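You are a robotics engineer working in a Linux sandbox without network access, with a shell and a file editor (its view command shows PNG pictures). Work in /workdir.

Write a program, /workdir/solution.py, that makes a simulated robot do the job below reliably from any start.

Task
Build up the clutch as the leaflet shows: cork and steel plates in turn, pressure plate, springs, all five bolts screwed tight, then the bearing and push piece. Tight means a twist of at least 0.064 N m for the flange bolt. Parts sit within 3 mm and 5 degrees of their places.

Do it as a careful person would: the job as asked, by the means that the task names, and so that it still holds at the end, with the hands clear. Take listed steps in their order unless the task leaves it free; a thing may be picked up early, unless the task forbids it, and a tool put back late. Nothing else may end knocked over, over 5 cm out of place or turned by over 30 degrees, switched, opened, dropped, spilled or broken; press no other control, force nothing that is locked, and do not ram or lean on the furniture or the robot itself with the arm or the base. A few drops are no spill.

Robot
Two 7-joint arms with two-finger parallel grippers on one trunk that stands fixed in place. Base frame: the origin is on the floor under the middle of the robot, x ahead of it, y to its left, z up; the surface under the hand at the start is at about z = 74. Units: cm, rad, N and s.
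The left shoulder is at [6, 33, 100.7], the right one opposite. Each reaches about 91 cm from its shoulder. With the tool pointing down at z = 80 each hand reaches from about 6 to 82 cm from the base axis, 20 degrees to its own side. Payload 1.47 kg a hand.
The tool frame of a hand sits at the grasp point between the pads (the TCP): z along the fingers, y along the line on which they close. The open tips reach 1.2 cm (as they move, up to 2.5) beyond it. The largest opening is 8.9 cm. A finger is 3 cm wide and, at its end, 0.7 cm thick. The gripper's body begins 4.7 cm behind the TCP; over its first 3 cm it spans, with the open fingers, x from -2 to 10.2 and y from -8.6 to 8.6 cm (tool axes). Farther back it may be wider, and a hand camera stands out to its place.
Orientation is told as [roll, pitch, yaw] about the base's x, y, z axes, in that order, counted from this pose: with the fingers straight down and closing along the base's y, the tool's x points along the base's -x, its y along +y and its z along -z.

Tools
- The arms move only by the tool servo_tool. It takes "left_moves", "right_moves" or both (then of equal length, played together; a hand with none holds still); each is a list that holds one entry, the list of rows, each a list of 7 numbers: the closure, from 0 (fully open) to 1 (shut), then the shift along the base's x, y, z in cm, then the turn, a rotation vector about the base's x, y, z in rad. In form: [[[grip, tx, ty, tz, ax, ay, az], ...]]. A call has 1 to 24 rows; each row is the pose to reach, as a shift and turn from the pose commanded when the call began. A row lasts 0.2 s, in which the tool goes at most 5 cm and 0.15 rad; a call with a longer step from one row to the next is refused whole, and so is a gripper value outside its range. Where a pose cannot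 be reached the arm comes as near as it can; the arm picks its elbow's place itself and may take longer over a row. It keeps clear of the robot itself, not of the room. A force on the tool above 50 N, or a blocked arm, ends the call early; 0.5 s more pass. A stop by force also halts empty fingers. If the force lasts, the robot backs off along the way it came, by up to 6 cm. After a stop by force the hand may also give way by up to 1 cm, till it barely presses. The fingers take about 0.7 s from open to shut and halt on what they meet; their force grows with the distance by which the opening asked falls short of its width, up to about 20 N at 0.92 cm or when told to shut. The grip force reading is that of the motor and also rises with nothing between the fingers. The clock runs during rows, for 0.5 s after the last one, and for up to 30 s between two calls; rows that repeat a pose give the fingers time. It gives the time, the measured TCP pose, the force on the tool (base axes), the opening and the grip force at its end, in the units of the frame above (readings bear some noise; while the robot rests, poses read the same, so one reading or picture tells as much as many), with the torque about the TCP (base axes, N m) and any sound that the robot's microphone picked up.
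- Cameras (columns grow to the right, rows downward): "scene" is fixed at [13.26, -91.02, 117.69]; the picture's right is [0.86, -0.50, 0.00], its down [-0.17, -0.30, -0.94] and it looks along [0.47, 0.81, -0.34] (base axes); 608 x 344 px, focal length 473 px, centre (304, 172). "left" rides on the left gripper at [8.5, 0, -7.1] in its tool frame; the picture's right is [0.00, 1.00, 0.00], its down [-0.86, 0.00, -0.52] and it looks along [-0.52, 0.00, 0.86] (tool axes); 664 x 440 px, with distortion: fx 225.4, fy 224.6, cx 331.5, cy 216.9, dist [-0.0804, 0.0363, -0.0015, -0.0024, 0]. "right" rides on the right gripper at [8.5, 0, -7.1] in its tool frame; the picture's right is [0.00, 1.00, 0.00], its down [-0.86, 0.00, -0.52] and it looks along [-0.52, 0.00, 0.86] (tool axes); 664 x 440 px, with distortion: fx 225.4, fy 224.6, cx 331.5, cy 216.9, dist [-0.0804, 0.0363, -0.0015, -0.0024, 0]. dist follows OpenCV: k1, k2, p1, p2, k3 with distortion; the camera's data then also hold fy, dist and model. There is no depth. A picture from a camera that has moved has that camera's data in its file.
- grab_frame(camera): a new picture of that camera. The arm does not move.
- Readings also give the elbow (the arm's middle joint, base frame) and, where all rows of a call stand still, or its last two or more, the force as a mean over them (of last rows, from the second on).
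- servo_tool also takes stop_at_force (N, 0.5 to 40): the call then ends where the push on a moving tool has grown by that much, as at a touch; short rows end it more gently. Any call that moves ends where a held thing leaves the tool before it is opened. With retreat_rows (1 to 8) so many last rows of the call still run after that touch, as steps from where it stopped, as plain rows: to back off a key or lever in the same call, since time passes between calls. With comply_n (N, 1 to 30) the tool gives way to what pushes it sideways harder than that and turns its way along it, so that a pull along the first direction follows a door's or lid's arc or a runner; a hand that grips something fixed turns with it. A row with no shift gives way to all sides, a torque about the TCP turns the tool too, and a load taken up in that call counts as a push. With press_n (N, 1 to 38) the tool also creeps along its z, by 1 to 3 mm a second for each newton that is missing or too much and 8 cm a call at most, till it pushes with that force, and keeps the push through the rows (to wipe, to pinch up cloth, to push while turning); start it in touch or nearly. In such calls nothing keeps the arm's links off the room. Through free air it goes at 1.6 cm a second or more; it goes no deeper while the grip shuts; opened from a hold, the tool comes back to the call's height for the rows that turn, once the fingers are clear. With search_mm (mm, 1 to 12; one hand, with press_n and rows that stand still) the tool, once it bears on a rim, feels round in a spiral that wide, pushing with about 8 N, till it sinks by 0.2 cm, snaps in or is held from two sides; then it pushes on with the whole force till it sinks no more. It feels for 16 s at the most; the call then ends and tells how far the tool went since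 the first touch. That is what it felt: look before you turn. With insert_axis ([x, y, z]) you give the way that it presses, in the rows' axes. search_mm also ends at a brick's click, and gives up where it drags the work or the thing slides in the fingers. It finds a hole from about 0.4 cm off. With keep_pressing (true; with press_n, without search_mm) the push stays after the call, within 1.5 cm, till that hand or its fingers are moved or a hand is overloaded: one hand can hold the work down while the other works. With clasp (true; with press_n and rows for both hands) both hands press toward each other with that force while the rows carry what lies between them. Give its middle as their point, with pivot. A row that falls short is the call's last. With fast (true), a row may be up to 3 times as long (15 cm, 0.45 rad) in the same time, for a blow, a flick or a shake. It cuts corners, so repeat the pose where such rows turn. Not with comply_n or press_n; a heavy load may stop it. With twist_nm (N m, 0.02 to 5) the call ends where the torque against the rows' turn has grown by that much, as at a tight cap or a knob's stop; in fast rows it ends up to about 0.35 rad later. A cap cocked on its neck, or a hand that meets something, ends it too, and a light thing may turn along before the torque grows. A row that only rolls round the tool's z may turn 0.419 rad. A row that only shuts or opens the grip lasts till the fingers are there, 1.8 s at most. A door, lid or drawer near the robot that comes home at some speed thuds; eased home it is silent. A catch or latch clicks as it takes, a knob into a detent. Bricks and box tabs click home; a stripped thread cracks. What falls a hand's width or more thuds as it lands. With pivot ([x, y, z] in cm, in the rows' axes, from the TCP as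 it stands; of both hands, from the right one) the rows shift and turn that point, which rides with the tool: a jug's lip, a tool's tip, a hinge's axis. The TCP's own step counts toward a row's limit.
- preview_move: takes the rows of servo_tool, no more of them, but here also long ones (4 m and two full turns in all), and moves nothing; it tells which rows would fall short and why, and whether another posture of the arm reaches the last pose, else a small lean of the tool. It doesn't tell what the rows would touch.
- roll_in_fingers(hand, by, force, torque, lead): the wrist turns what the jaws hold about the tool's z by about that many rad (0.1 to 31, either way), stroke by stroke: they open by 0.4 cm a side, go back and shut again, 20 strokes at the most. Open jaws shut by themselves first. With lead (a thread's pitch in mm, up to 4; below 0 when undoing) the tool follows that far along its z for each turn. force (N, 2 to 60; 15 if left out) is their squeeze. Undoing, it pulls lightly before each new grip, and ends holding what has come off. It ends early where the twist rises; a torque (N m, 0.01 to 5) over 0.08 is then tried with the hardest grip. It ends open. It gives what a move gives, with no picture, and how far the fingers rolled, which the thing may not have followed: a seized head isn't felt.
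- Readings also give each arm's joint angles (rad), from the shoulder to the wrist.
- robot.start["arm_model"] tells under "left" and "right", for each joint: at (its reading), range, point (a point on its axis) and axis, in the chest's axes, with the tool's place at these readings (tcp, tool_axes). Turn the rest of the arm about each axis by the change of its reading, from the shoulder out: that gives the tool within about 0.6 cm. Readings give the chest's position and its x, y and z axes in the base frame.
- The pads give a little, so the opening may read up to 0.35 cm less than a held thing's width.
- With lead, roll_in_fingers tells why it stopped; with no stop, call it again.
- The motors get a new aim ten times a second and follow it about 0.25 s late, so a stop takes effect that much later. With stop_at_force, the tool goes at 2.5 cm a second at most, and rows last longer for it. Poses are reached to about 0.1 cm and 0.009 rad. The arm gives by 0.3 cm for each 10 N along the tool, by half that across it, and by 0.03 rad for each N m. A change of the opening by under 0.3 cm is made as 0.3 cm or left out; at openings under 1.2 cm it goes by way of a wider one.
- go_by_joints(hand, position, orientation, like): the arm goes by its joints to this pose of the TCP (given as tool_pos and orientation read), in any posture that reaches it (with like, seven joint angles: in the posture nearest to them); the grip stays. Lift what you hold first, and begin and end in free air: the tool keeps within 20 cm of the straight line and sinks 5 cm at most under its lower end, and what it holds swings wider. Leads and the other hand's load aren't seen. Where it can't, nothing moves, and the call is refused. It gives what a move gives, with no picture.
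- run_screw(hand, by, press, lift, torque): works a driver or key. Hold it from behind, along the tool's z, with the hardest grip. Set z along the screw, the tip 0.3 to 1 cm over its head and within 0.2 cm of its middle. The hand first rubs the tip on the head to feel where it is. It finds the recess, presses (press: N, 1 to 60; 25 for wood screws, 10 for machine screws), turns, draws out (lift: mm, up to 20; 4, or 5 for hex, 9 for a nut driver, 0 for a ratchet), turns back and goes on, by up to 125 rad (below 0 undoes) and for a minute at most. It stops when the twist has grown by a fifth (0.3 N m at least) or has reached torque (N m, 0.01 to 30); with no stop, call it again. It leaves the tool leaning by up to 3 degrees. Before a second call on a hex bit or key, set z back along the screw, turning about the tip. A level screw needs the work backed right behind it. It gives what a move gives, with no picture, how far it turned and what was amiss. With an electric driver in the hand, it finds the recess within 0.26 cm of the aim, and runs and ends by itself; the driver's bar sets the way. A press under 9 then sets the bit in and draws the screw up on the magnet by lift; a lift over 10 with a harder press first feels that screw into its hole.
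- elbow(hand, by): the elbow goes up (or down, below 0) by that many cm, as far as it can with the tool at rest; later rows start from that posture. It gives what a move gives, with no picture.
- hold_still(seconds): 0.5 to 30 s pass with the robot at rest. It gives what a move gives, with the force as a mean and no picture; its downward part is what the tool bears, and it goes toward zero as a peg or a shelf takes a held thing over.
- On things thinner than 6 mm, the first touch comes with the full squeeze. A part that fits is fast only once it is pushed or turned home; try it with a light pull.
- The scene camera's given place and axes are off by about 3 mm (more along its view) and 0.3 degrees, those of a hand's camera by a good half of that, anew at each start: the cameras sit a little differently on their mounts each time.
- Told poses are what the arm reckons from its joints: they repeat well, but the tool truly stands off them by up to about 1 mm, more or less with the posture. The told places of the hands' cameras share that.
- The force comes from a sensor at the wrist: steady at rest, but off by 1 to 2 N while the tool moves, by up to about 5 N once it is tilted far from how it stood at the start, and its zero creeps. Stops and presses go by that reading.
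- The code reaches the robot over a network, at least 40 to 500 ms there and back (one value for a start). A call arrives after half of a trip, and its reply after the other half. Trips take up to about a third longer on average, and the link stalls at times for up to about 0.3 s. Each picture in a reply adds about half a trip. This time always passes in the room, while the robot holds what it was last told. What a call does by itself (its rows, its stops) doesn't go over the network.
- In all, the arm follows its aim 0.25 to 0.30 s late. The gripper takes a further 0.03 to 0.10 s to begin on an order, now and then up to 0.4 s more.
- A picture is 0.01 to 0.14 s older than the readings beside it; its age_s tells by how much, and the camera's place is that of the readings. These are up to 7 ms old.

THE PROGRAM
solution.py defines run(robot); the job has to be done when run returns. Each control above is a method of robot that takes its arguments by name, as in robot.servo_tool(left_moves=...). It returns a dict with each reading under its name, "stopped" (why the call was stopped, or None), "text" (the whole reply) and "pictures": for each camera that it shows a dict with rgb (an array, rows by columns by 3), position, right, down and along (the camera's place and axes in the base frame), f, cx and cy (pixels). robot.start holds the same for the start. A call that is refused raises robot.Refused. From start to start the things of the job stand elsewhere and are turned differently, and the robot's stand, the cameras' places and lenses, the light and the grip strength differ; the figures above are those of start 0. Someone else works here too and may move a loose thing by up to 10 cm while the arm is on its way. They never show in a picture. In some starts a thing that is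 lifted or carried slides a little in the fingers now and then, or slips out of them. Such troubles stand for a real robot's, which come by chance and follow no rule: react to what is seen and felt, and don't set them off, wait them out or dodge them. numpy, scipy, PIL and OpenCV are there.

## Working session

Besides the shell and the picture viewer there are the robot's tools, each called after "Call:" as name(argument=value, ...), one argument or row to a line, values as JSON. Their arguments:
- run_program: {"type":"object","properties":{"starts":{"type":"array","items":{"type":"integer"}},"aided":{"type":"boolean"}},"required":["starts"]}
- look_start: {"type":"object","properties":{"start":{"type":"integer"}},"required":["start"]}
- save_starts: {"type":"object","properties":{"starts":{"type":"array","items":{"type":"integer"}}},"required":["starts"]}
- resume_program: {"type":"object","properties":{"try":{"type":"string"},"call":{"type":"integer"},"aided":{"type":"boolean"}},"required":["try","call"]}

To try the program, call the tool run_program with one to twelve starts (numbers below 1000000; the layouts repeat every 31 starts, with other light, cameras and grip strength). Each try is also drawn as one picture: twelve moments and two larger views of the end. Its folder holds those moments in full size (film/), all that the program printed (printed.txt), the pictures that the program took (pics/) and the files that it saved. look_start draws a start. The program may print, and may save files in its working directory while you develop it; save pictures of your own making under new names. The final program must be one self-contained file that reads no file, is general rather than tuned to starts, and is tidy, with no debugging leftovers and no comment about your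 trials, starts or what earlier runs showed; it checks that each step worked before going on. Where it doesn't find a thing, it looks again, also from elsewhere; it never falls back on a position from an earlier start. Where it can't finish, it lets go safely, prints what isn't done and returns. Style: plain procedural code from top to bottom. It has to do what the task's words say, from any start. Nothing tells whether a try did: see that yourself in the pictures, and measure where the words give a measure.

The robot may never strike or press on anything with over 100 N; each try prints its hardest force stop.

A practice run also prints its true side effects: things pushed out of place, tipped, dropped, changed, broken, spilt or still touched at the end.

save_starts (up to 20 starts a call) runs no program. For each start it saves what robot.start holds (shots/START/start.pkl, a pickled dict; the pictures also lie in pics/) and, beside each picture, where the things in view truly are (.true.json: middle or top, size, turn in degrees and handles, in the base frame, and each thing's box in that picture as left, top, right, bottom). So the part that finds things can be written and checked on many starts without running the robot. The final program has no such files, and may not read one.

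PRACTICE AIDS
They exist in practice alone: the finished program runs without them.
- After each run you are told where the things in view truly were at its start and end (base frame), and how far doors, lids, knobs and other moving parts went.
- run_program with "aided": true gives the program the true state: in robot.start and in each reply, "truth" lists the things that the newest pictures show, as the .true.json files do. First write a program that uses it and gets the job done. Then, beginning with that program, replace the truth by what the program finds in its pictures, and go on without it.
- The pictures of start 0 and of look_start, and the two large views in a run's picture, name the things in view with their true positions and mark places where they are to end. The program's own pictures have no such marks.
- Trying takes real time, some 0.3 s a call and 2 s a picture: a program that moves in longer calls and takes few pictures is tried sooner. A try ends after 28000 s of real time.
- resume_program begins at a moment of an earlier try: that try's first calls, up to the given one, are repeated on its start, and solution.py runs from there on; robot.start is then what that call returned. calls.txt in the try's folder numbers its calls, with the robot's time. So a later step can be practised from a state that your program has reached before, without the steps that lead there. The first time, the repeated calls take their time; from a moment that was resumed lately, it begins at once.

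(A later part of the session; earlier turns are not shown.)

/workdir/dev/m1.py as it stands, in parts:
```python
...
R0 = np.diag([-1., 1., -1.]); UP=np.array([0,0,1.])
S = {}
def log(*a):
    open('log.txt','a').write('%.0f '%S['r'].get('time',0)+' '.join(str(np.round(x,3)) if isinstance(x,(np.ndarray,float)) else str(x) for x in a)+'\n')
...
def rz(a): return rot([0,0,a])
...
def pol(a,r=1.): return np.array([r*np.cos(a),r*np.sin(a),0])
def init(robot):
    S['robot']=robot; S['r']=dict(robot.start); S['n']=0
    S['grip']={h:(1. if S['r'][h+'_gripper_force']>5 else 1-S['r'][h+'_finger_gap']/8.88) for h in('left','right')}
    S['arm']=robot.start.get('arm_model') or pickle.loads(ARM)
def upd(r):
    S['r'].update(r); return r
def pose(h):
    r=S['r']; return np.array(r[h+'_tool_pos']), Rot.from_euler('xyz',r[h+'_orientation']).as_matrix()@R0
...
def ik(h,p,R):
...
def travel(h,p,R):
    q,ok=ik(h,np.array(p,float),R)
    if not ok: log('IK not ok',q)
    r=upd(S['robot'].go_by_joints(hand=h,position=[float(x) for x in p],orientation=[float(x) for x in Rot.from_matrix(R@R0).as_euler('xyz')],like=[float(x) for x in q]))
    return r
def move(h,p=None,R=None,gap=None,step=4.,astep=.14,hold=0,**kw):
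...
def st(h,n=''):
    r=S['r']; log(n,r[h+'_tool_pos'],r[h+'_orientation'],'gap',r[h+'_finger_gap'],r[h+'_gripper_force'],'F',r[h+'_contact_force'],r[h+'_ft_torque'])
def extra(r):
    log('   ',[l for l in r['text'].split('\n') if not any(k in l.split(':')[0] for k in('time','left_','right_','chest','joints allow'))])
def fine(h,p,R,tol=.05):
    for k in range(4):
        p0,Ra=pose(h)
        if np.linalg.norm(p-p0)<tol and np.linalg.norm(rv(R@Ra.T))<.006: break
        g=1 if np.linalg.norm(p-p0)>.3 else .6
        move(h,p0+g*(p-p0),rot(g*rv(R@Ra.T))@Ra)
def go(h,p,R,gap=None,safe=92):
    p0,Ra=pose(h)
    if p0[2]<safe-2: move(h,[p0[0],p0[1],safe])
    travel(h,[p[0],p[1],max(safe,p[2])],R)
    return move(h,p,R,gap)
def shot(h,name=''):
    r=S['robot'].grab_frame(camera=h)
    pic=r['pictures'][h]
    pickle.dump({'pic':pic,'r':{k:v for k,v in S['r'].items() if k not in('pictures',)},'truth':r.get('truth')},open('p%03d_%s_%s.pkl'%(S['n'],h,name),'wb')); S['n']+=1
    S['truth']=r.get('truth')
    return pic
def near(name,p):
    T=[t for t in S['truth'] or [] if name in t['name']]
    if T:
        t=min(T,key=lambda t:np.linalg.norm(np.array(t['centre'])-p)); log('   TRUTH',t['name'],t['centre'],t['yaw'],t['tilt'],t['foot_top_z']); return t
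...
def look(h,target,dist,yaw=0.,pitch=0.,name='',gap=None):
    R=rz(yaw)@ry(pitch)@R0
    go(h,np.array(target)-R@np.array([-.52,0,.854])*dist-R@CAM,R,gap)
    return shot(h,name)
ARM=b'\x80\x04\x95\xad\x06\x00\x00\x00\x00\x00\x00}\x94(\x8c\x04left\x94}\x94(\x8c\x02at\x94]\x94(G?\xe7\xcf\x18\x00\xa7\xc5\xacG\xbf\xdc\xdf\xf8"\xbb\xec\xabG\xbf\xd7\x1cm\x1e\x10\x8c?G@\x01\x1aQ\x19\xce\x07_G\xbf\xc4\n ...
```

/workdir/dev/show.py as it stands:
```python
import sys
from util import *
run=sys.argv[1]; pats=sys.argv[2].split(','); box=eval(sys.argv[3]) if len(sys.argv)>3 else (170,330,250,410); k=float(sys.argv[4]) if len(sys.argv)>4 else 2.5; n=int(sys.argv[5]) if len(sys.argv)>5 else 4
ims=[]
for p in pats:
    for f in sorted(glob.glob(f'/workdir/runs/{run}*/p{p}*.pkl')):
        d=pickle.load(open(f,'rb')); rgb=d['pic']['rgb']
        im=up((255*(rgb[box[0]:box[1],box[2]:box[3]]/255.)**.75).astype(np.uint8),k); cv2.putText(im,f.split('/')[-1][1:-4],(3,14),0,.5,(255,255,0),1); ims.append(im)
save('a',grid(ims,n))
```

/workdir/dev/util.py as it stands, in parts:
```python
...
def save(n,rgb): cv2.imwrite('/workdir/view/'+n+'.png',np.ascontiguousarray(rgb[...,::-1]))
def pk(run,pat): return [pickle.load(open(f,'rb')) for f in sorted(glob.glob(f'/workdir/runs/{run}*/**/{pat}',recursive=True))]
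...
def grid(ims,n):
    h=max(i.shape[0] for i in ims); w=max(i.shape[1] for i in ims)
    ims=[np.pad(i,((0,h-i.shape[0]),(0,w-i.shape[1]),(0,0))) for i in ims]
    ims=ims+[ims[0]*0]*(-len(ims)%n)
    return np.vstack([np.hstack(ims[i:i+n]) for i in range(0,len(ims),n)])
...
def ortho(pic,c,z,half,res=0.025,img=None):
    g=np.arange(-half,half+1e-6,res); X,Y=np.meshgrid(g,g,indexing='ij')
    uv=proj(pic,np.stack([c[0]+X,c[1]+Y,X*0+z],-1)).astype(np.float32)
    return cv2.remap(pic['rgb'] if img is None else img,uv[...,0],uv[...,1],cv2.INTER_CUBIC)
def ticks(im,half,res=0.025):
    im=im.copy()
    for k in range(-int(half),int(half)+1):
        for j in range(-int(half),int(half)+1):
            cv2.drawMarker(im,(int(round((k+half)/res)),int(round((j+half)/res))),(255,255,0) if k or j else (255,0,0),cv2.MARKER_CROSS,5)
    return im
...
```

View /workdir/start0/pics/000_scene.png

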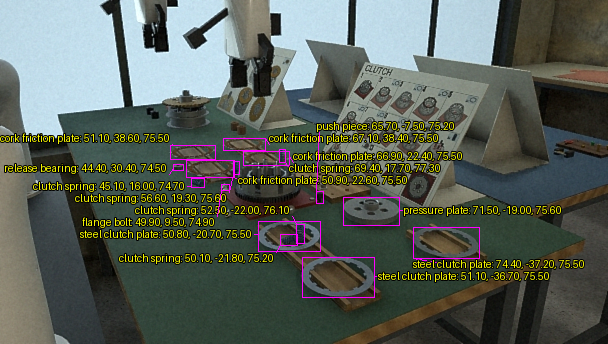

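```bash
cd /workdir; cat > dev/e4.py <<'EOF'
C=np.array([56.5,0,0])
def park(h):
    s=1 if h=='left' else -1
    p,R=pose(h)
    if p[2]<90: move(h,[p[0],p[1],92])
    travel(h,[42,40*s,97],rz(1.2*s)@R0)
def tr():
    log('   ',[(t['name'],t['centre'],t['yaw'],t['tilt'],t['foot_top_z']) for t in S['truth'] if 'bolt' in t['name']])
def run(robot):
    init(robot); h='right'
    R=rz(0)@R0
    go(h,[69,-4,75.75+2.53],R,2.6,safe=88); fine(h,np.array([69,-4,75.75+2.53]),R); shot(h,'bolt'); tr(); move(h,gap=0); st(h,'bolt'); move(h,pose(h)[0]+UP*8); shot(h,'held'); tr()
    P=C+pol(np.radians(216),2.9); p2=P+UP*87.3
    R=rz(np.radians(36+90-180))@R0
    go(h,p2,R); fine(h,p2,R); st(h,'hover'); shot(h,'hover'); tr()
    move(h,p2-UP*2,R,step=.1,stop_at_force=3); st(h,'down'); shot(h,'down'); tr()
    r=move(h,hold=4,press_n=6); st(h,'press'); extra(r); shot(h,'down'); tr()
    for by in (3,6.28,12.56,31,31):
        r=upd(robot.roll_in_fingers(hand=h,by=by,lead=1.,torque=.1)); st(h,'roll'); extra(r); log(r['stopped']); shot(h,'roll'); tr(); near('spring',P+UP*81)
        if r['stopped']: break
EOF
cat dev/m1.py dev/e4.py > solution.py; grep -i bolt dev/all_truth.txt | head -40 | cut -c1-160
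```

```text
    flange bolt [49.9, 9.5, 74.9] [1.8, 1.8, 2.2] 118.0 104 [73.5, 76.2] 
    flange bolt [69.0, -7.0, 75.5] [1.8, 1.8, 2.2] -90.0 0 [74.4, 76.6] 
    flange bolt [69.0, -12.0, 75.5] [1.8, 1.8, 2.2] -90.0 0 [74.4, 76.6] 
    flange bolt [69.0, -2.0, 75.5] [1.8, 1.8, 2.2] -90.0 0 [74.4, 76.6] 
    flange bolt [42.7, 3.7, 74.9] [1.8, 1.8, 2.2] 63.0 108 [73.7, 76.1] 
    flange bolt [49.3, 11.8, 74.9] [1.8, 1.8, 2.2] 7.0 108 [73.7, 76.1] 
    flange bolt [69.0, 8.0, 75.5] [1.8, 1.8, 2.2] -90.0 0 [74.4, 76.6] 
    flange bolt [69.0, 8.0, 75.5] [1.8, 1.8, 2.2] -90.0 0 [74.4, 76.6] 
    flange bolt [69.0, 8.0, 75.5] [1.8, 1.8, 2.2] -90.0 0 [74.4, 76.6] 
    flange bolt [90.1, 14.0, 74.9] [1.8, 1.8, 2.2] 180.0 108 [73.7, 76.1] 
    flange bolt [69.0, 8.0, 75.5] [1.8, 1.8, 2.2] -90.0 0 [74.4, 76.6] 
    flange bolt [40.3, -16.1, 74.9] [1.8, 1.8, 2.2] -112.0 108 [73.7, 76.1] 
    flange bolt [33.1, -7.0, 74.9] [1.8, 1.8, 2.2] -145.0 108 [73.7, 76.1] 
    flange bolt [69.0, -7.0, 75.5] [1.8, 1.8, 2.2] -90.0 0 [74.4, 76.6] 
    flange bolt [69.0, -2.0, 75.5] [1.8, 1.8, 2.2] -90.0 0 [74.4, 76.6] 
    flange bolt [63.0, -18.7, 75.4] [1.8, 1.8, 2.2] -123.0 90 [74.5, 76.3] 
    flange bolt [74.0, -7.0, 75.5] [1.8, 1.8, 2.2] -90.0 0 [74.4, 76.6] 
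    flange bolt [69.0, -2.0, 75.5] [1.8, 1.8, 2.2] -90.0 0 [74.4, 76.6] 
    flange bolt [69.0, -7.0, 75.5] [1.8, 1.8, 2.2] -90.0 0 [74.4, 76.6] 
    flange bolt [69.0, -7.0, 75.5] [1.8, 1.8, 2.2] -90.0 0 [74.4, 76.6] 
    flange bolt [58.0, -1.0, 74.9] [1.8, 1.8, 2.2] 23.0 108 [73.7, 76.1] 
    flange bolt [69.0, -7.0, 75.5] [1.8, 1.8, 2.2] -90.0 0 [74.4, 76.6] 
    flange bolt [68.6, 8.3, 75.5] [1.8, 1.8, 2.2] -92.0 0 [74.4, 76.6] 
    flange bolt [69.0, -7.0, 75.5] [1.8, 1.8, 2.2] -90.0 0 [74.4, 76.6] 
    flange bolt [69.0, 3.0, 75.5] [1.8, 1.8, 2.2] -90.0 0 [74.4, 76.6] 
    flange bolt [69.0, 8.0, 75.5] [1.8, 1.8, 2.2] -90.0 0 [74.4, 76.6] 
    flange bolt [69.0, -2.0, 75.5] [1.8, 1.8, 2.2] -90.0 0 [74.4, 76.6] 
    flange bolt [64.0, 5.4, 74.9] [1.8, 1.8, 2.2] 176.0 108 [73.7, 76.1] 
    flange bolt [43.6, -4.4, 74.9] [1.8, 1.8, 2.2] 116.0 108 [73.7, 76.1] 
    flange bolt [74.0, -7.0, 75.5] [1.8, 1.8, 2.2] -90.0 0 [74.4, 76.6] 
    flange bolt [60.0, -14.9, 74.8] [1.8, 1.8, 2.2] -94.0 56 [73.3, 76.3] 
```

Call:
resume_program(
  try="009_start0",
  call=197,
  aided=true,
)

```text
start 0: the program ran to its end; ended at 478 s after 29 calls; force stops 0; side effects: none; picture: runs/010_start0/film.png
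truly, at the start (base frame, cm): cork friction plate middle [50.9, 22.6, 75.5], turned -91.0 degrees; steel clutch plate middle [50.8, -20.7, 75.5], turned -78.0 degrees; cork friction plate middle [51.1, 38.6, 75.5], turned -65.0 degrees; steel clutch plate middle [51.1, -36.7, 75.5], turned -56.0 degrees; cork friction plate middle [66.9, 22.4, 75.5], turned -39.0 degrees; steel clutch plate middle [74.4, -37.2, 75.5], turned -37.0 degrees; cork friction plate middle [67.1, 38.4, 75.5], turned -13.0 degrees; pressure plate middle [71.5, -19.0, 75.6], turned -73.0 degrees; clutch spring middle [69.4, 17.7, 77.3], turned 104.0 degrees; clutch spring middle [52.5, -22.0, 76.1], turned -119.0 degrees; clutch spring middle [56.6, 19.3, 75.6], turned -111.0 degrees; clutch spring middle [45.1, 16.0, 74.7], turned -158.0 degrees; clutch spring middle [50.1, -21.8, 75.2], turned 91.0 degrees; release bearing middle [44.4, 30.4, 74.5], turned 103.0 degrees; push piece middle [65.7, -7.5, 75.2], turned -9.0 degrees; flange bolt middle [49.9, 9.5, 74.9], turned 118.0 degrees
truly, at the end (base frame, cm): cork friction plate middle [56.5, 0.0, 79.1], turned -90.0 degrees; cork friction plate middle [56.5, 0.0, 79.5], turned 0.0 degrees; cork friction plate middle [56.5, 0.0, 78.6], turned 0.0 degrees; pressure plate middle [56.5, 0.0, 80.7], turned -90.0 degrees; clutch spring middle [54.2, 1.7, 80.9], turned -167.0 degrees; clutch spring middle [52.5, -22.0, 76.1], turned -119.0 degrees; clutch spring middle [54.2, -1.7, 80.9], turned 56.0 degrees; clutch spring middle [45.1, 16.0, 74.7], turned -158.0 degrees; clutch spring middle [50.1, -21.8, 75.2], turned 91.0 degrees; release bearing middle [44.4, 30.4, 74.5], turned 103.0 degrees; push piece middle [65.7, -7.5, 75.2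], turned -9.0 degrees; flange bolt middle [49.9, 9.5, 74.9], turned 118.0 degrees; flange bolt middle [45.2, -5.0, 74.9], turned 167.0 degrees; flange bolt middle [69.0, 0.0, 75.5], turned -90.0 degrees; flange bolt middle [54.2, -1.7, 82.7], turned -144.0 degrees; flange bolt middle [57.2, -9.6, 74.9], turned 93.0 degrees
```

```bash
cd /workdir; cat runs/010_start0/log.txt | cut -c1-420; cd dev; python show.py 010 "0" "(150,330,230,430)" 2 4
```

```text
310     [('flange bolt', [49.9, 9.5, 74.9], 118.0, 104, [73.5, 76.2]), ('flange bolt', [45.2, -5.0, 74.9], 167.0, 108, [73.7, 76.1]), ('flange bolt', [69.0, 0.0, 75.5], -90.0, 0, [74.4, 76.6]), ('flange bolt', [69.0, -4.0, 75.5], -90.0, 0, [74.4, 76.6]), ('flange bolt', [57.2, -9.6, 74.9], 93.0, 107, [73.7, 76.1])]
312 bolt [68.98, -3.97, 78.26] [-0.002, -0.002, -0.005] gap 1.2 19.9 F [-0.3, -0.3, 0.2] [0.04, -0.04, 0.0]
313     [('flange bolt', [49.9, 9.5, 74.9], 118.0, 104, [73.5, 76.2]), ('flange bolt', [45.2, -5.0, 74.9], 167.0, 108, [73.7, 76.1]), ('flange bolt', [69.0, 0.0, 75.5], -90.0, 0, [74.4, 76.6]), ('flange bolt', [69.0, -4.0, 83.6], -90.0, 0, [82.4, 84.7]), ('flange bolt', [57.2, -9.6, 74.9], 93.0, 107, [73.7, 76.1])]
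322 hover [54.16, -1.66, 87.32] [0.0, 0.0, -0.941] gap 1.2 19.2 F [0.0, 0.0, 0.1] [0.0, 0.01, -0.01]
322     [('flange bolt', [49.9, 9.5, 74.9], 118.0, 104, [73.5, 76.2]), ('flange bolt', [45.2, -5.0, 74.9], 167.0, 108, [73.7, 76.1]), ('flange bolt', [69.0, 0.0, 75.5], -90.0, 0, [74.4, 76.6]), ('flange bolt', [54.2, -1.7, 84.5], -144.0, 0, [83.4, 85.7]), ('flange bolt', [57.2, -9.6, 74.9], 93.0, 107, [73.7, 76.1])]
326   stopped stopped in row 14 (right hand): the force on the tool changed by as much as was asked; the commanded pose now 
326 down [54.19, -1.67, 86.14] [0.002, 0.002, -0.949] gap 1.2 20.3 F [0.3, 0.5, 0.5] [0.06, -0.03, 0.0]
326     [('flange bolt', [49.9, 9.5, 74.9], 118.0, 104, [73.5, 76.2]), ('flange bolt', [45.2, -5.0, 74.9], 167.0, 108, [73.7, 76.1]), ('flange bolt', [69.0, 0.0, 75.5], -90.0, 0, [74.4, 76.6]), ('flange bolt', [54.2, -1.7, 83.3], -144.0, 0, [82.2, 84.4]), ('flange bolt', [57.2, -9.6, 74.9], 93.0, 107, [73.7, 76.1])]
328 press [54.18, -1.68, 86.14] [0.005, 0.002, -0.95] gap 1.2 19.9 F [-1.1, 0.2, 6.3] [0.01, 0.04, 0.0]
328     []
328     [('flange bolt', [49.9, 9.5, 74.9], 118.0, 104, [73.5, 76.2]), ('flange bolt', [45.2, -5.0, 74.9], 167.0, 108, [73.7, 76.1]), ('flange bolt', [69.0, 0.0, 75.5], -90.0, 0, [74.4, 76.6]), ('flange bolt', [54.2, -1.7, 83.3], -144.0, 0, [82.2, 84.4]), ('flange bolt', [57.2, -9.6, 74.9], 93.0, 107, [73.7, 76.1])]
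337 roll [54.21, -1.8, 85.63] [-0.003, 0.0, 2.339] gap 1.95 0.4 F [0.4, 1.0, 0.0] [-0.01, -0.03, -0.01]
337     ['fingers rolled: 3.002', 'strokes: 2']
337 None
337     [('flange bolt', [49.9, 9.5, 74.9], 118.0, 104, [73.5, 76.2]), ('flange bolt', [45.2, -5.0, 74.9], 167.0, 108, [73.7, 76.1]), ('flange bolt', [69.0, 0.0, 75.5], -90.0, 0, [74.4, 76.6]), ('flange bolt', [54.2, -1.7, 83.3], 49.0, 0, [82.2, 84.4]), ('flange bolt', [57.2, -9.6, 74.9], 93.0, 107, [73.7, 76.1])]
337    TRUTH clutch spring [54.2, -1.7, 80.9] 56.0 0 [79.3, 82.5]
364 roll [54.23, -1.68, 85.79] [0.002, -0.002, 2.339] gap 1.93 0.1 F [0.1, -0.3, 0.1] [0.05, 0.02, 0.0]
364     ['fingers rolled: 6.283', 'strokes: 4']
364 None
364     [('flange bolt', [49.9, 9.5, 74.9], 118.0, 104, [73.5, 76.2]), ('flange bolt', [45.2, -5.0, 74.9], 167.0, 108, [73.7, 76.1]), ('flange bolt', [69.0, 0.0, 75.5], -90.0, 0, [74.4, 76.6]), ('flange bolt', [54.2, -1.7, 83.2], 44.0, 0, [82.1, 84.3])]
364    TRUTH clutch spring [54.2, -1.7, 80.9] 56.0 0 [79.3, 82.5]
412 roll [54.26, -1.73, 85.62] [-0.002, -0.01, 2.341] gap 1.93 0.0 F [0.2, -0.1, 0.3] [0.02, 0.04, 0.0]
412     ['fingers rolled: 12.566', 'strokes: 6']
412 None
412     [('flange bolt', [49.9, 9.5, 74.9], 118.0, 104, [73.5, 76.2]), ('flange bolt', [45.2, -5.0, 74.9], 167.0, 108, [73.7, 76.1]), ('flange bolt', [69.0, 0.0, 75.5], -90.0, 0, [74.4, 76.6]), ('flange bolt', [54.2, -1.7, 83.0], 44.0, 0, [81.9, 84.1]), ('flange bolt', [57.2, -9.6, 74.9], 93.0, 107, [73.7, 76.1])]
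412    TRUTH clutch spring [54.2, -1.7, 80.9] 56.0 0 [79.3, 82.5]
477 roll [54.29, -1.69, 85.37] [0.0, -0.009, -3.056] gap 1.93 0.1 F [0.2, 0.1, 0.2] [-0.01, 0.02, 0.0]
477     ['fingers rolled: 15.429', 'strokes: 8', 'stopped: the twist at the wrist rose to the torque asked for']
477 the twist at the wrist rose to the torque asked for
477     [('flange bolt', [49.9, 9.5, 74.9], 118.0, 104, [73.5, 76.2]), ('flange bolt', [45.2, -5.0, 74.9], 167.0, 108, [73.7, 76.1]), ('flange bolt', [69.0, 0.0, 75.5], -90.0, 0, [74.4, 76.6]), ('flange bolt', [54.2, -1.7, 82.7], -144.0, 0, [81.6, 83.8]), ('flange bolt', [57.2, -9.6, 74.9], 93.0, 107, [73.7, 76.1])]
477    TRUTH clutch spring [54.2, -1.7, 80.9] 56.0 0 [79.3, 82.5]
```

View /workdir/view/a.png

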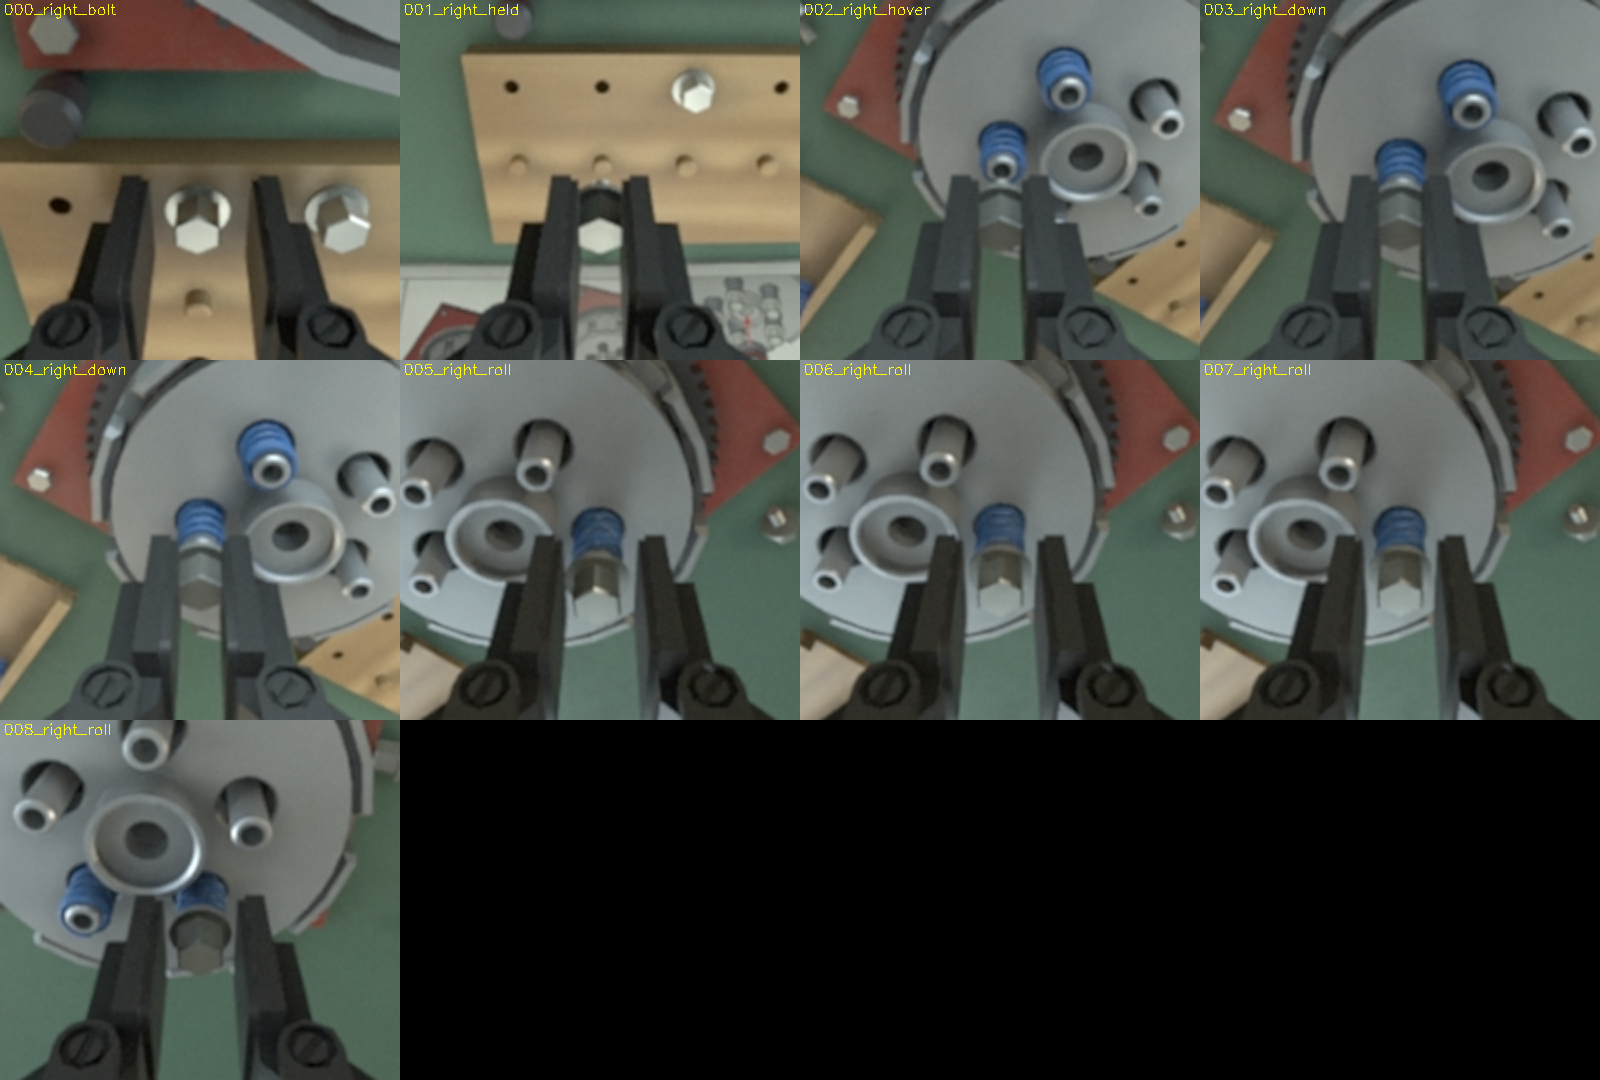

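```bash
cd /workdir
cd dev; cat > t3.py <<'EOF'
from util import *
ims=[]
for c,pats in (((57.2,-9.6),('p001*','p005*','p008*')),((45.2,-5),('p002*','p005*','p008*')),((49.9,9.5),('p002*','p001*','p008*'))):
    for p in pats:
        d=pk('010',p)[0]; ims.append(ticks(ortho(d['pic'],c,74.8,3,.02),3,.02))
save('a',grid(ims,3))
print(d['truth'][-1])
EOF
python t3.py
```

```text
{'name': 'flange bolt', 'centre': [57.2, -9.6, 74.9], 'size': [1.8, 1.8, 2.2], 'yaw': 93.0, 'tilt': 107, 'foot_top_z': [73.7, 76.1]}
```

View /workdir/view/a.png

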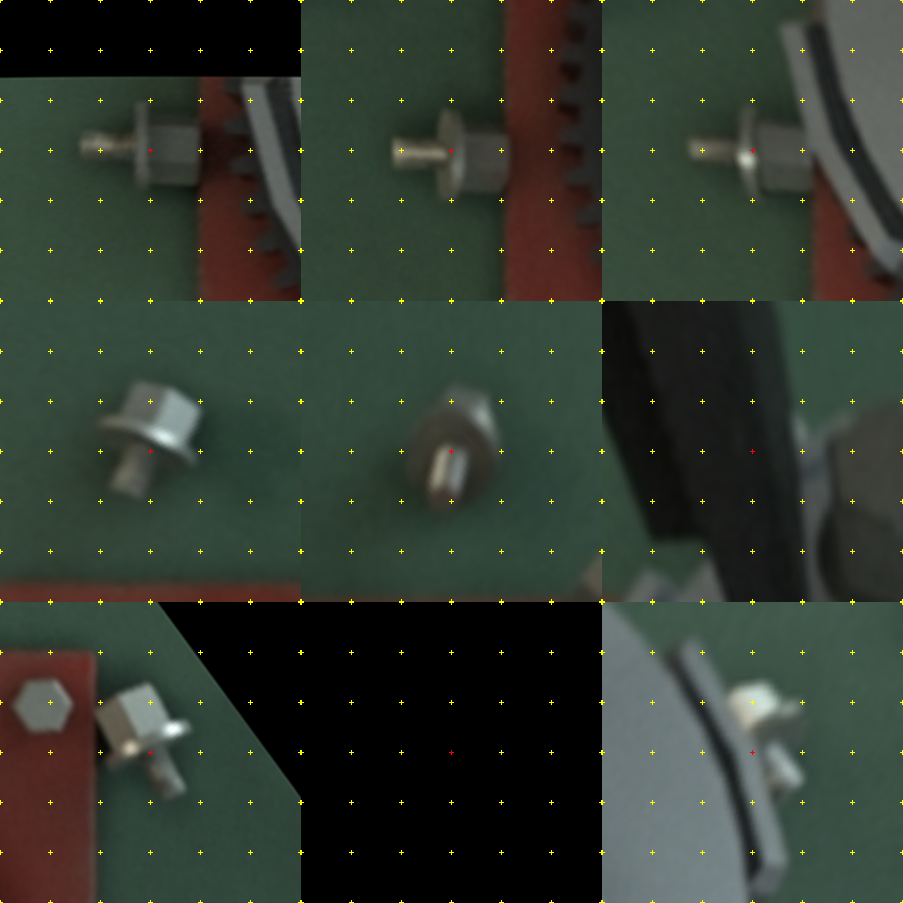

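```bash
cd /workdir; cat > dev/e5.py <<'EOF'
C=np.array([56.5,0,0])
def tr(n):
    log('   ',[(t['centre'],t['yaw'],t['tilt']) for t in S['truth'] if n in t['name'] and t['centre'][2]>78])
def frame(x,z):
    z=np.array(z,float)/np.linalg.norm(z); x=np.array(x,float); x=x-z*(x@z); x/=np.linalg.norm(x); return np.stack([x,np.cross(z,x),z],1)
def handover(kind,c,d,edge,tipz,side,reach,gapB,bx):
    # c centre, d unit axis pointing from free end to held end
    A,B='left','right'
    dh=np.array([d[0],d[1],0]); dh/=np.linalg.norm(dh)
    R=frame(side*dh,-UP); p=np.array([*(c+dh*(edge+1.5))[:2],tipz+2.53])
    go(A,p+UP*3,R,2.6,safe=88); shot(A,'over'); move(A,p,R,step=1); fine(A,p,R); shot(A,'at'); move(A,gap=0); st(A,'shut')
    p1,R1=pose(A); rel=R1.T@(c-p1); dl=R1.T@d
    move(A,p+UP*14,R); shot(A,'held'); tr(kind)
    ang=np.arccos(dl[2])/2
    w=np.array([0,-np.sin(ang),-np.cos(ang)]); u=np.array([0,np.sin(ang),-np.cos(ang)])
    RA=frame(side*u,w); H=np.array([42,0,92.])
    RB=frame([bx,0,0],u)
    travel(B,H-u*(2.5+8),RB); move(B,gap=gapB); st(B,'B')
    travel(A,H-RA@rel,RA); fine(A,H-RA@rel,RA); st(A,'A')
    pA,RA=pose(A); H=pA+RA@rel; log('H',H,RA@dl,u)
    r=move(B,H-u*(2.5+3),RB,step=2); extra(r); shot(B,'3'); tr(kind)
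    pB=H+u*(reach-2.53)
    r=move(B,pB-u*1.2,RB,step=1); extra(r); shot(B,'1'); shot(A,'1')
    r=move(B,pB,RB,step=.3,stop_at_force=4); extra(r); st(B,'in'); shot(B,'in'); tr(kind)
    r=move(B,gap=0); st(B,'shut'); st(A,'A'); shot(B,'both'); tr(kind)
    r=move(A,gap=2.4); extra(r); st(B,'B'); r=move(A,pose(A)[0]-w*8); shot(B,'got'); tr(kind)
    travel(A,[42,30,97],rz(1.2)@R0)
    travel(B,[42,-10,92],R0); shot(B,'up'); tr(kind); st(B,'B')
def run(robot):
    init(robot)
    travel('right',[42,-30,97],rz(-1.2)@R0)
    a=np.radians(167); t=np.radians(18)
    handover('bolt',np.array([45.2,-5,74.9]),-pol(a,np.cos(t))+UP*np.sin(t),.45,74.65,-1,-.3,2.6,-1)
    h='right'; P=C+pol(np.radians(216),2.9); p2=P+UP*87.3; R=R0
    go(h,p2,R); fine(h,p2,R); st(h,'hover'); shot(h,'hover'); tr('bolt')
    move(h,p2-UP*2,R,step=.1,stop_at_force=3); st(h,'down'); shot(h,'down'); tr('bolt')
    move(h,gap=2.2); shot(h,'free'); tr('bolt'); move(h,p2+UP*5)
    travel('right',[42,-30,97],rz(-1.2)@R0)
    a=np.radians(-158)
    look('left',[45.1,16,74.7],16,name='spring')
EOF
cat dev/m1.py dev/e5.py > solution.py
```

```text
(no output)
```

Call:
run_program(
  starts=[0],
  aided=true,
)

```text
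start 0: the program crashed; ended at 17 s after 14 calls; force stops 0; side effects: clutch bolt is still touched; picture: runs/011_start0/film.png
truly, at the start (base frame, cm): cork friction plate middle [50.9, 22.6, 75.5], turned -91.0 degrees; steel clutch plate middle [50.8, -20.7, 75.5], turned -78.0 degrees; cork friction plate middle [51.1, 38.6, 75.5], turned -65.0 degrees; steel clutch plate middle [51.1, -36.7, 75.5], turned -56.0 degrees; cork friction plate middle [66.9, 22.4, 75.5], turned -39.0 degrees; steel clutch plate middle [74.4, -37.2, 75.5], turned -37.0 degrees; cork friction plate middle [67.1, 38.4, 75.5], turned -13.0 degrees; pressure plate middle [71.5, -19.0, 75.6], turned -73.0 degrees; clutch spring middle [69.4, 17.7, 77.3], turned 104.0 degrees; clutch spring middle [52.5, -22.0, 76.1], turned -119.0 degrees; clutch spring middle [56.6, 19.3, 75.6], turned -111.0 degrees; clutch spring middle [45.1, 16.0, 74.7], turned -158.0 degrees; clutch spring middle [50.1, -21.8, 75.2], turned 91.0 degrees; release bearing middle [44.4, 30.4, 74.5], turned 103.0 degrees; push piece middle [65.7, -7.5, 75.2], turned -9.0 degrees; flange bolt middle [49.9, 9.5, 74.9], turned 118.0 degrees
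truly, at the end (base frame, cm): cork friction plate middle [50.9, 22.6, 75.5], turned -91.0 degrees; steel clutch plate middle [50.8, -20.7, 75.5], turned -78.0 degrees; cork friction plate middle [51.1, 38.6, 75.5], turned -65.0 degrees; steel clutch plate middle [51.1, -36.7, 75.5], turned -56.0 degrees; cork friction plate middle [66.9, 22.4, 75.5], turned -39.0 degrees; steel clutch plate middle [74.4, -37.2, 75.5], turned -37.0 degrees; cork friction plate middle [67.1, 38.4, 75.5], turned -13.0 degrees; pressure plate middle [71.5, -19.0, 75.6], turned -73.0 degrees; clutch spring middle [69.4, 17.7, 77.3], turned 104.0 degrees; clutch spring middle [52.5, -22.0, 76.1], turned -119.0 degrees; clutch spring middle [56.6, 19.3, 75.6], turned -111.0 degrees; clutch spring middle [45.1, 16.0, 74.7], turned -158.0 degrees; clutch spring middle [50.1, -21.8, 75.2], turned 91.0 degrees; release bearing middle [44.4, 30.4, 74.5], turned 103.0 degrees; push piece middle [65.7, -7.5, 75.2], turned -9.0 degrees; flange bolt middle [49.9, 9.5, 74.9], turned 118.0 degrees
Traceback (most recent call last):
  File "solution.py", line 119, in run
    handover('bolt',np.array([45.2,-5,74.9]),-pol(a,np.cos(t))+UP*np.sin(t),.45,74.65,-1,-.3,2.6,-1)
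    ~~~~~~~~^^^^^^^^^^^^^^^^^^^^^^^^^^^^^^^^^^^^^^^^^^^^^^^^^^^^^^^^^^^^^^^^^^^^^^^^^^^^^^^^^^^^^^^^
  File "solution.py", line 104, in handover
    travel(B,H-u*(2.5+8),RB); move(B,gap=gapB); st(B,'B')
    ~~~~~~^^^^^^^^^^^^^^^^^^
  File "solution.py", line 44, in travel
    r=upd(S['robot'].go_by_joints(hand=h,position=[float(x) for x in p],orientation=[float(x) for x in Rot.from_matrix(R@R0).as_euler('xyz')],like=[float(x) for x in q]))
          ~~~~~~~~~~~~~~~~~~~~~~~^^^^^^^^^^^^^^^^^^^^^^^^^^^^^^^^^^^^^^^^^^^^^^^^^^^^^^^^^^^^^^^^^^^^^^^^^^^^^^^^^^^^^^^^^^^^^^^^^^^^^^^^^^^^^^^^^^^^^^^^^^^^^^^^^^^^^^^^
Refused: it found no way there; nothing moved
```

```bash
cd /workdir; cat runs/011_start0/log.txt | cut -c1-300; cat runs/011_start0/calls.txt | tail -5; cd dev; python show.py 011 "0" "(150,330,230,430)" 2 4
```

```text
14 shut [47.19, -5.68, 77.29] [-0.005, 0.0, -0.227] gap 0.55 18.6 F [-1.6, -0.2, 8.1] [0.0, -0.06, 0.0]
16     []
9 12.1 s servo_tool
10 12.5 s grab_frame
11 14.3 s servo_tool
12 16.1 s servo_tool
13 16.4 s grab_frame
```

View /workdir/view/a.png

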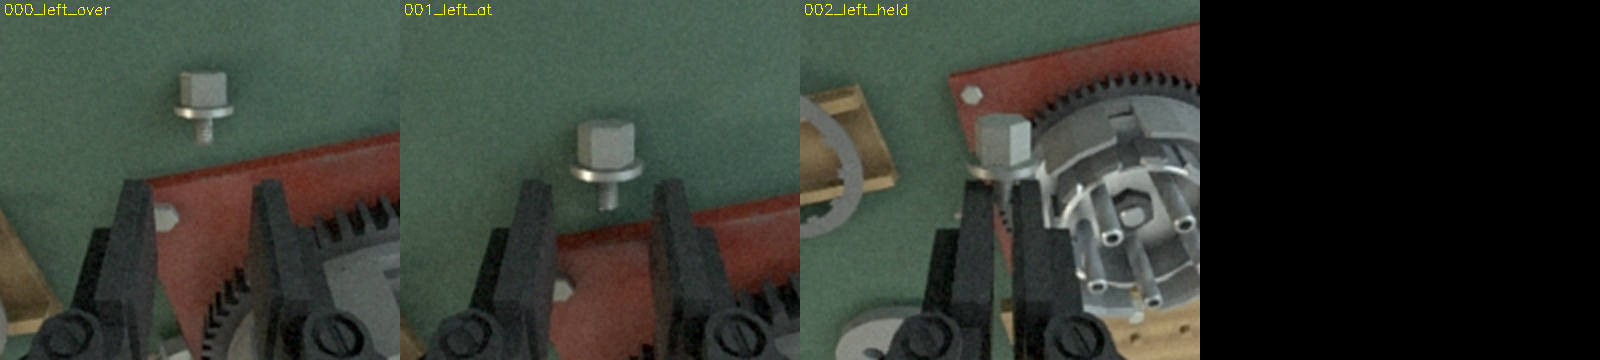

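```bash
cd /workdir; python - <<'EOF'
s=open('dev/e5.py').read()
a="    travel(B,H-u*(2.5+8),RB); move(B,gap=gapB); st(B,'B')\n"
b="    travel(A,H-RA@rel,RA); fine(A,H-RA@rel,RA); st(A,'A')\n"
s=s.replace(a+b,b+a)
open('dev/e5.py','w').write(s)
EOF
cat dev/m1.py dev/e5.py > solution.py
```

```text
(no output)
```

Call:
run_program(
  starts=[0],
  aided=true,
)

```text
start 0: the program crashed; ended at 45 s after 34 calls; force stops 0; side effects: clutch bolt is still touched; picture: runs/012_start0/film.png
truly, at the start (base frame, cm): cork friction plate middle [50.9, 22.6, 75.5], turned -91.0 degrees; steel clutch plate middle [50.8, -20.7, 75.5], turned -78.0 degrees; cork friction plate middle [51.1, 38.6, 75.5], turned -65.0 degrees; steel clutch plate middle [51.1, -36.7, 75.5], turned -56.0 degrees; cork friction plate middle [66.9, 22.4, 75.5], turned -39.0 degrees; steel clutch plate middle [74.4, -37.2, 75.5], turned -37.0 degrees; cork friction plate middle [67.1, 38.4, 75.5], turned -13.0 degrees; pressure plate middle [71.5, -19.0, 75.6], turned -73.0 degrees; clutch spring middle [69.4, 17.7, 77.3], turned 104.0 degrees; clutch spring middle [52.5, -22.0, 76.1], turned -119.0 degrees; clutch spring middle [56.6, 19.3, 75.6], turned -111.0 degrees; clutch spring middle [45.1, 16.0, 74.7], turned -158.0 degrees; clutch spring middle [50.1, -21.8, 75.2], turned 91.0 degrees; release bearing middle [44.4, 30.4, 74.5], turned 103.0 degrees; push piece middle [65.7, -7.5, 75.2], turned -9.0 degrees; flange bolt middle [49.9, 9.5, 74.9], turned 118.0 degrees
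truly, at the end (base frame, cm): cork friction plate middle [50.9, 22.6, 75.5], turned -91.0 degrees; steel clutch plate middle [50.8, -20.7, 75.5], turned -78.0 degrees; cork friction plate middle [51.1, 38.6, 75.5], turned -65.0 degrees; steel clutch plate middle [51.1, -36.7, 75.5], turned -56.0 degrees; cork friction plate middle [66.9, 22.4, 75.5], turned -39.0 degrees; steel clutch plate middle [74.4, -37.2, 75.5], turned -37.0 degrees; cork friction plate middle [67.1, 38.4, 75.5], turned -13.0 degrees; pressure plate middle [71.5, -19.0, 75.6], turned -73.0 degrees; clutch spring middle [69.4, 17.7, 77.3], turned 104.0 degrees; clutch spring middle [52.5, -22.0, 76.1], turned -119.0 degrees; clutch spring middle [56.6, 19.3, 75.6], turned -111.0 degrees; clutch spring middle [45.1, 16.0, 74.7], turned -158.0 degrees; clutch spring middle [50.1, -21.8, 75.2], turned 91.0 degrees; release bearing middle [44.4, 30.4, 74.5], turned 103.0 degrees; push piece middle [65.7, -7.5, 75.2], turned -9.0 degrees; flange bolt middle [49.9, 9.5, 74.9], turned 118.0 degrees
Traceback (most recent call last):
  File "solution.py", line 119, in run
    handover('bolt',np.array([45.2,-5,74.9]),-pol(a,np.cos(t))+UP*np.sin(t),.45,74.65,-1,-.3,2.6,-1)
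    ~~~~~~~~^^^^^^^^^^^^^^^^^^^^^^^^^^^^^^^^^^^^^^^^^^^^^^^^^^^^^^^^^^^^^^^^^^^^^^^^^^^^^^^^^^^^^^^^
  File "solution.py", line 114, in handover
    travel(B,[42,-10,92],R0); shot(B,'up'); tr(kind); st(B,'B')
    ~~~~~~^^^^^^^^^^^^^^^^^^
  File "solution.py", line 44, in travel
    r=upd(S['robot'].go_by_joints(hand=h,position=[float(x) for x in p],orientation=[float(x) for x in Rot.from_matrix(R@R0).as_euler('xyz')],like=[float(x) for x in q]))
          ~~~~~~~~~~~~~~~~~~~~~~~^^^^^^^^^^^^^^^^^^^^^^^^^^^^^^^^^^^^^^^^^^^^^^^^^^^^^^^^^^^^^^^^^^^^^^^^^^^^^^^^^^^^^^^^^^^^^^^^^^^^^^^^^^^^^^^^^^^^^^^^^^^^^^^^^^^^^^^^
Refused: it found no way there; nothing moved
```

```bash
cd /workdir; cat runs/012_start0/log.txt | cut -c1-400; cd dev; python show.py 012 "003,004,005,006,007,008" "(100,340,190,470)" 1.8 3
```

```text
14 shut [47.19, -5.68, 77.29] [-0.005, 0.0, -0.227] gap 0.55 18.6 F [-1.6, -0.2, 8.1] [0.0, -0.06, 0.0]
16     []
23 A [42.23, 3.17, 91.7] [0.016, 0.946, 1.586] gap 0.55 19.2 F [-0.3, -0.3, -0.4] [-0.02, -0.04, 0.06]
31 B [42.0, -8.47, 98.16] [0.941, 0.0, 0.0] gap 2.55 0.0 F [0.4, -0.1, 0.3] [-0.01, 0.03, 0.04]
31 H [ 4.2017e+01 -5.1000e-02  9.1992e+01] [-0.004  0.807 -0.591] [ 0.     0.809 -0.588]
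32     []
32     []
34     []
37     []
37 in [42.01, -2.37, 93.7] [0.941, 0.0, 0.0] gap 2.55 0.1 F [0.2, 0.0, 0.0] [0.02, 0.01, 0.0]
37     []
38 shut [41.92, -2.34, 93.64] [0.948, -0.004, 0.0] gap 1.25 19.5 F [-0.4, -0.5, 0.5] [-0.08, 0.03, 0.01]
38 A [42.27, 3.14, 91.71] [0.014, 0.946, 1.587] gap 0.55 18.5 F [0.4, 0.2, -0.4] [-0.04, -0.04, 0.09]
38     []
40     []
40 B [41.94, -2.32, 93.67] [0.949, -0.005, 0.0] gap 1.2 20.4 F [0.2, 0.0, 0.5] [-0.05, 0.02, 0.02]
42     []
```

View /workdir/view/a.png

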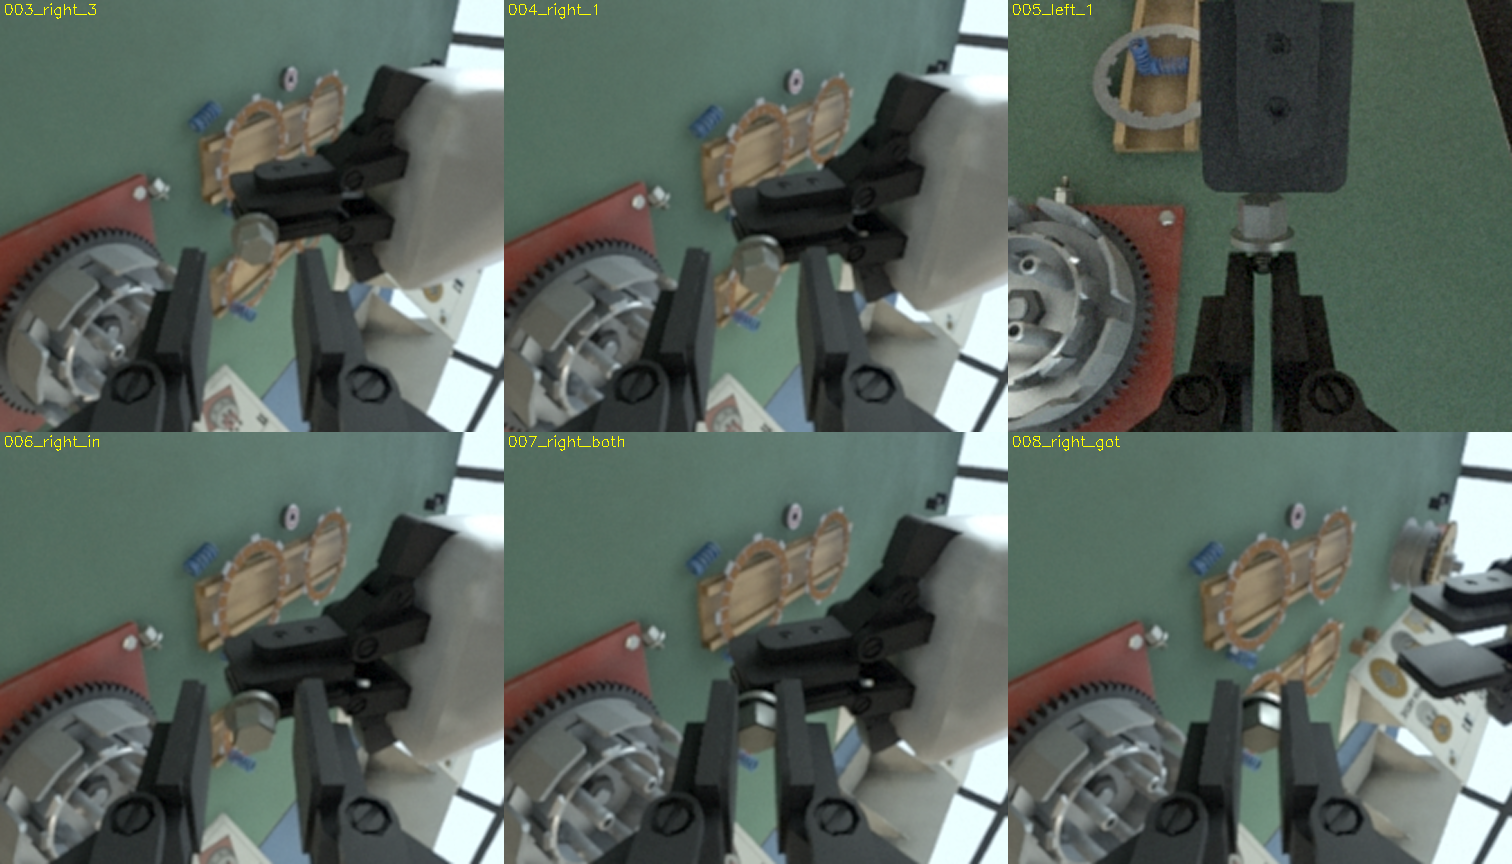

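```bash
cd /workdir/dev; cat > t4.py <<'EOF'
from util import *
exec(open('m1.py').read())
S['arm']=pickle.loads(ARM); S['r']={}
np.set_printoptions(precision=2,suppress=True)
for d in pk('012','p00[258]*'):
    r=d['r']
    for h in ('left','right'): print(h,r[h+'_tool_pos'],r[h+'_joint angles'],r[h+'_elbow'])
print(ik('right',np.array([42,-10,92.]),R0))
print(ik('left',np.array([42,30,97.]),rz(1.2)@R0))
print(S['arm']['left']['range'])
EOF
python t4.py; tail -4 ../runs/012_start0/calls.txt
```

```text
left [47.03, -5.22, 90.76] [0.745, 0.358, 0.005, 1.747, -0.007, 1.04, -2.611] [17.09, 22.7, 126.31]
right [42.01, -29.99, 97.01] [0.103, -0.368, -0.016, 2.4, -0.009, 1.11, -1.857] [0.4, -33.69, 129.91]
left [42.24, 3.11, 91.69] [0.452, -0.04, -0.059, 2.452, 1.358, 0.874, -2.197] [9.8, 31.49, 130.18]
right [42.05, -3.28, 94.33] [0.264, -0.112, 0.12, 2.452, 1.307, 0.902, 2.59] [7.71, -31.89, 130.39]
left [42.19, 9.6, 96.35] [0.347, -0.206, -0.152, 2.487, 1.141, 1.026, -2.096] [5.41, 34.1, 130.42]
right [41.94, -2.32, 93.65] [0.278, -0.087, 0.134, 2.449, 1.349, 0.878, 2.562] [8.3, -31.61, 130.29]
(array([ 0.57, -0.08,  0.  ,  2.28,  0.  ,  0.95, -2.57]), np.True_)
(array([ 0.08, -0.37, -0.  ,  2.4 , -0.  ,  1.11, -1.86]), np.True_)
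[[-3.05433, 3.05433], [-2.02458, 2.05949], [-3.05433, 3.05433], [-0.05236, 3.15905], [-3.05433, 3.05433], [-1.65806, 3.10669], [-3.05433, 3.05433]]
30 40.1 s servo_tool
31 41.6 s servo_tool
32 41.9 s grab_frame
33 44.4 s go_by_joints
```

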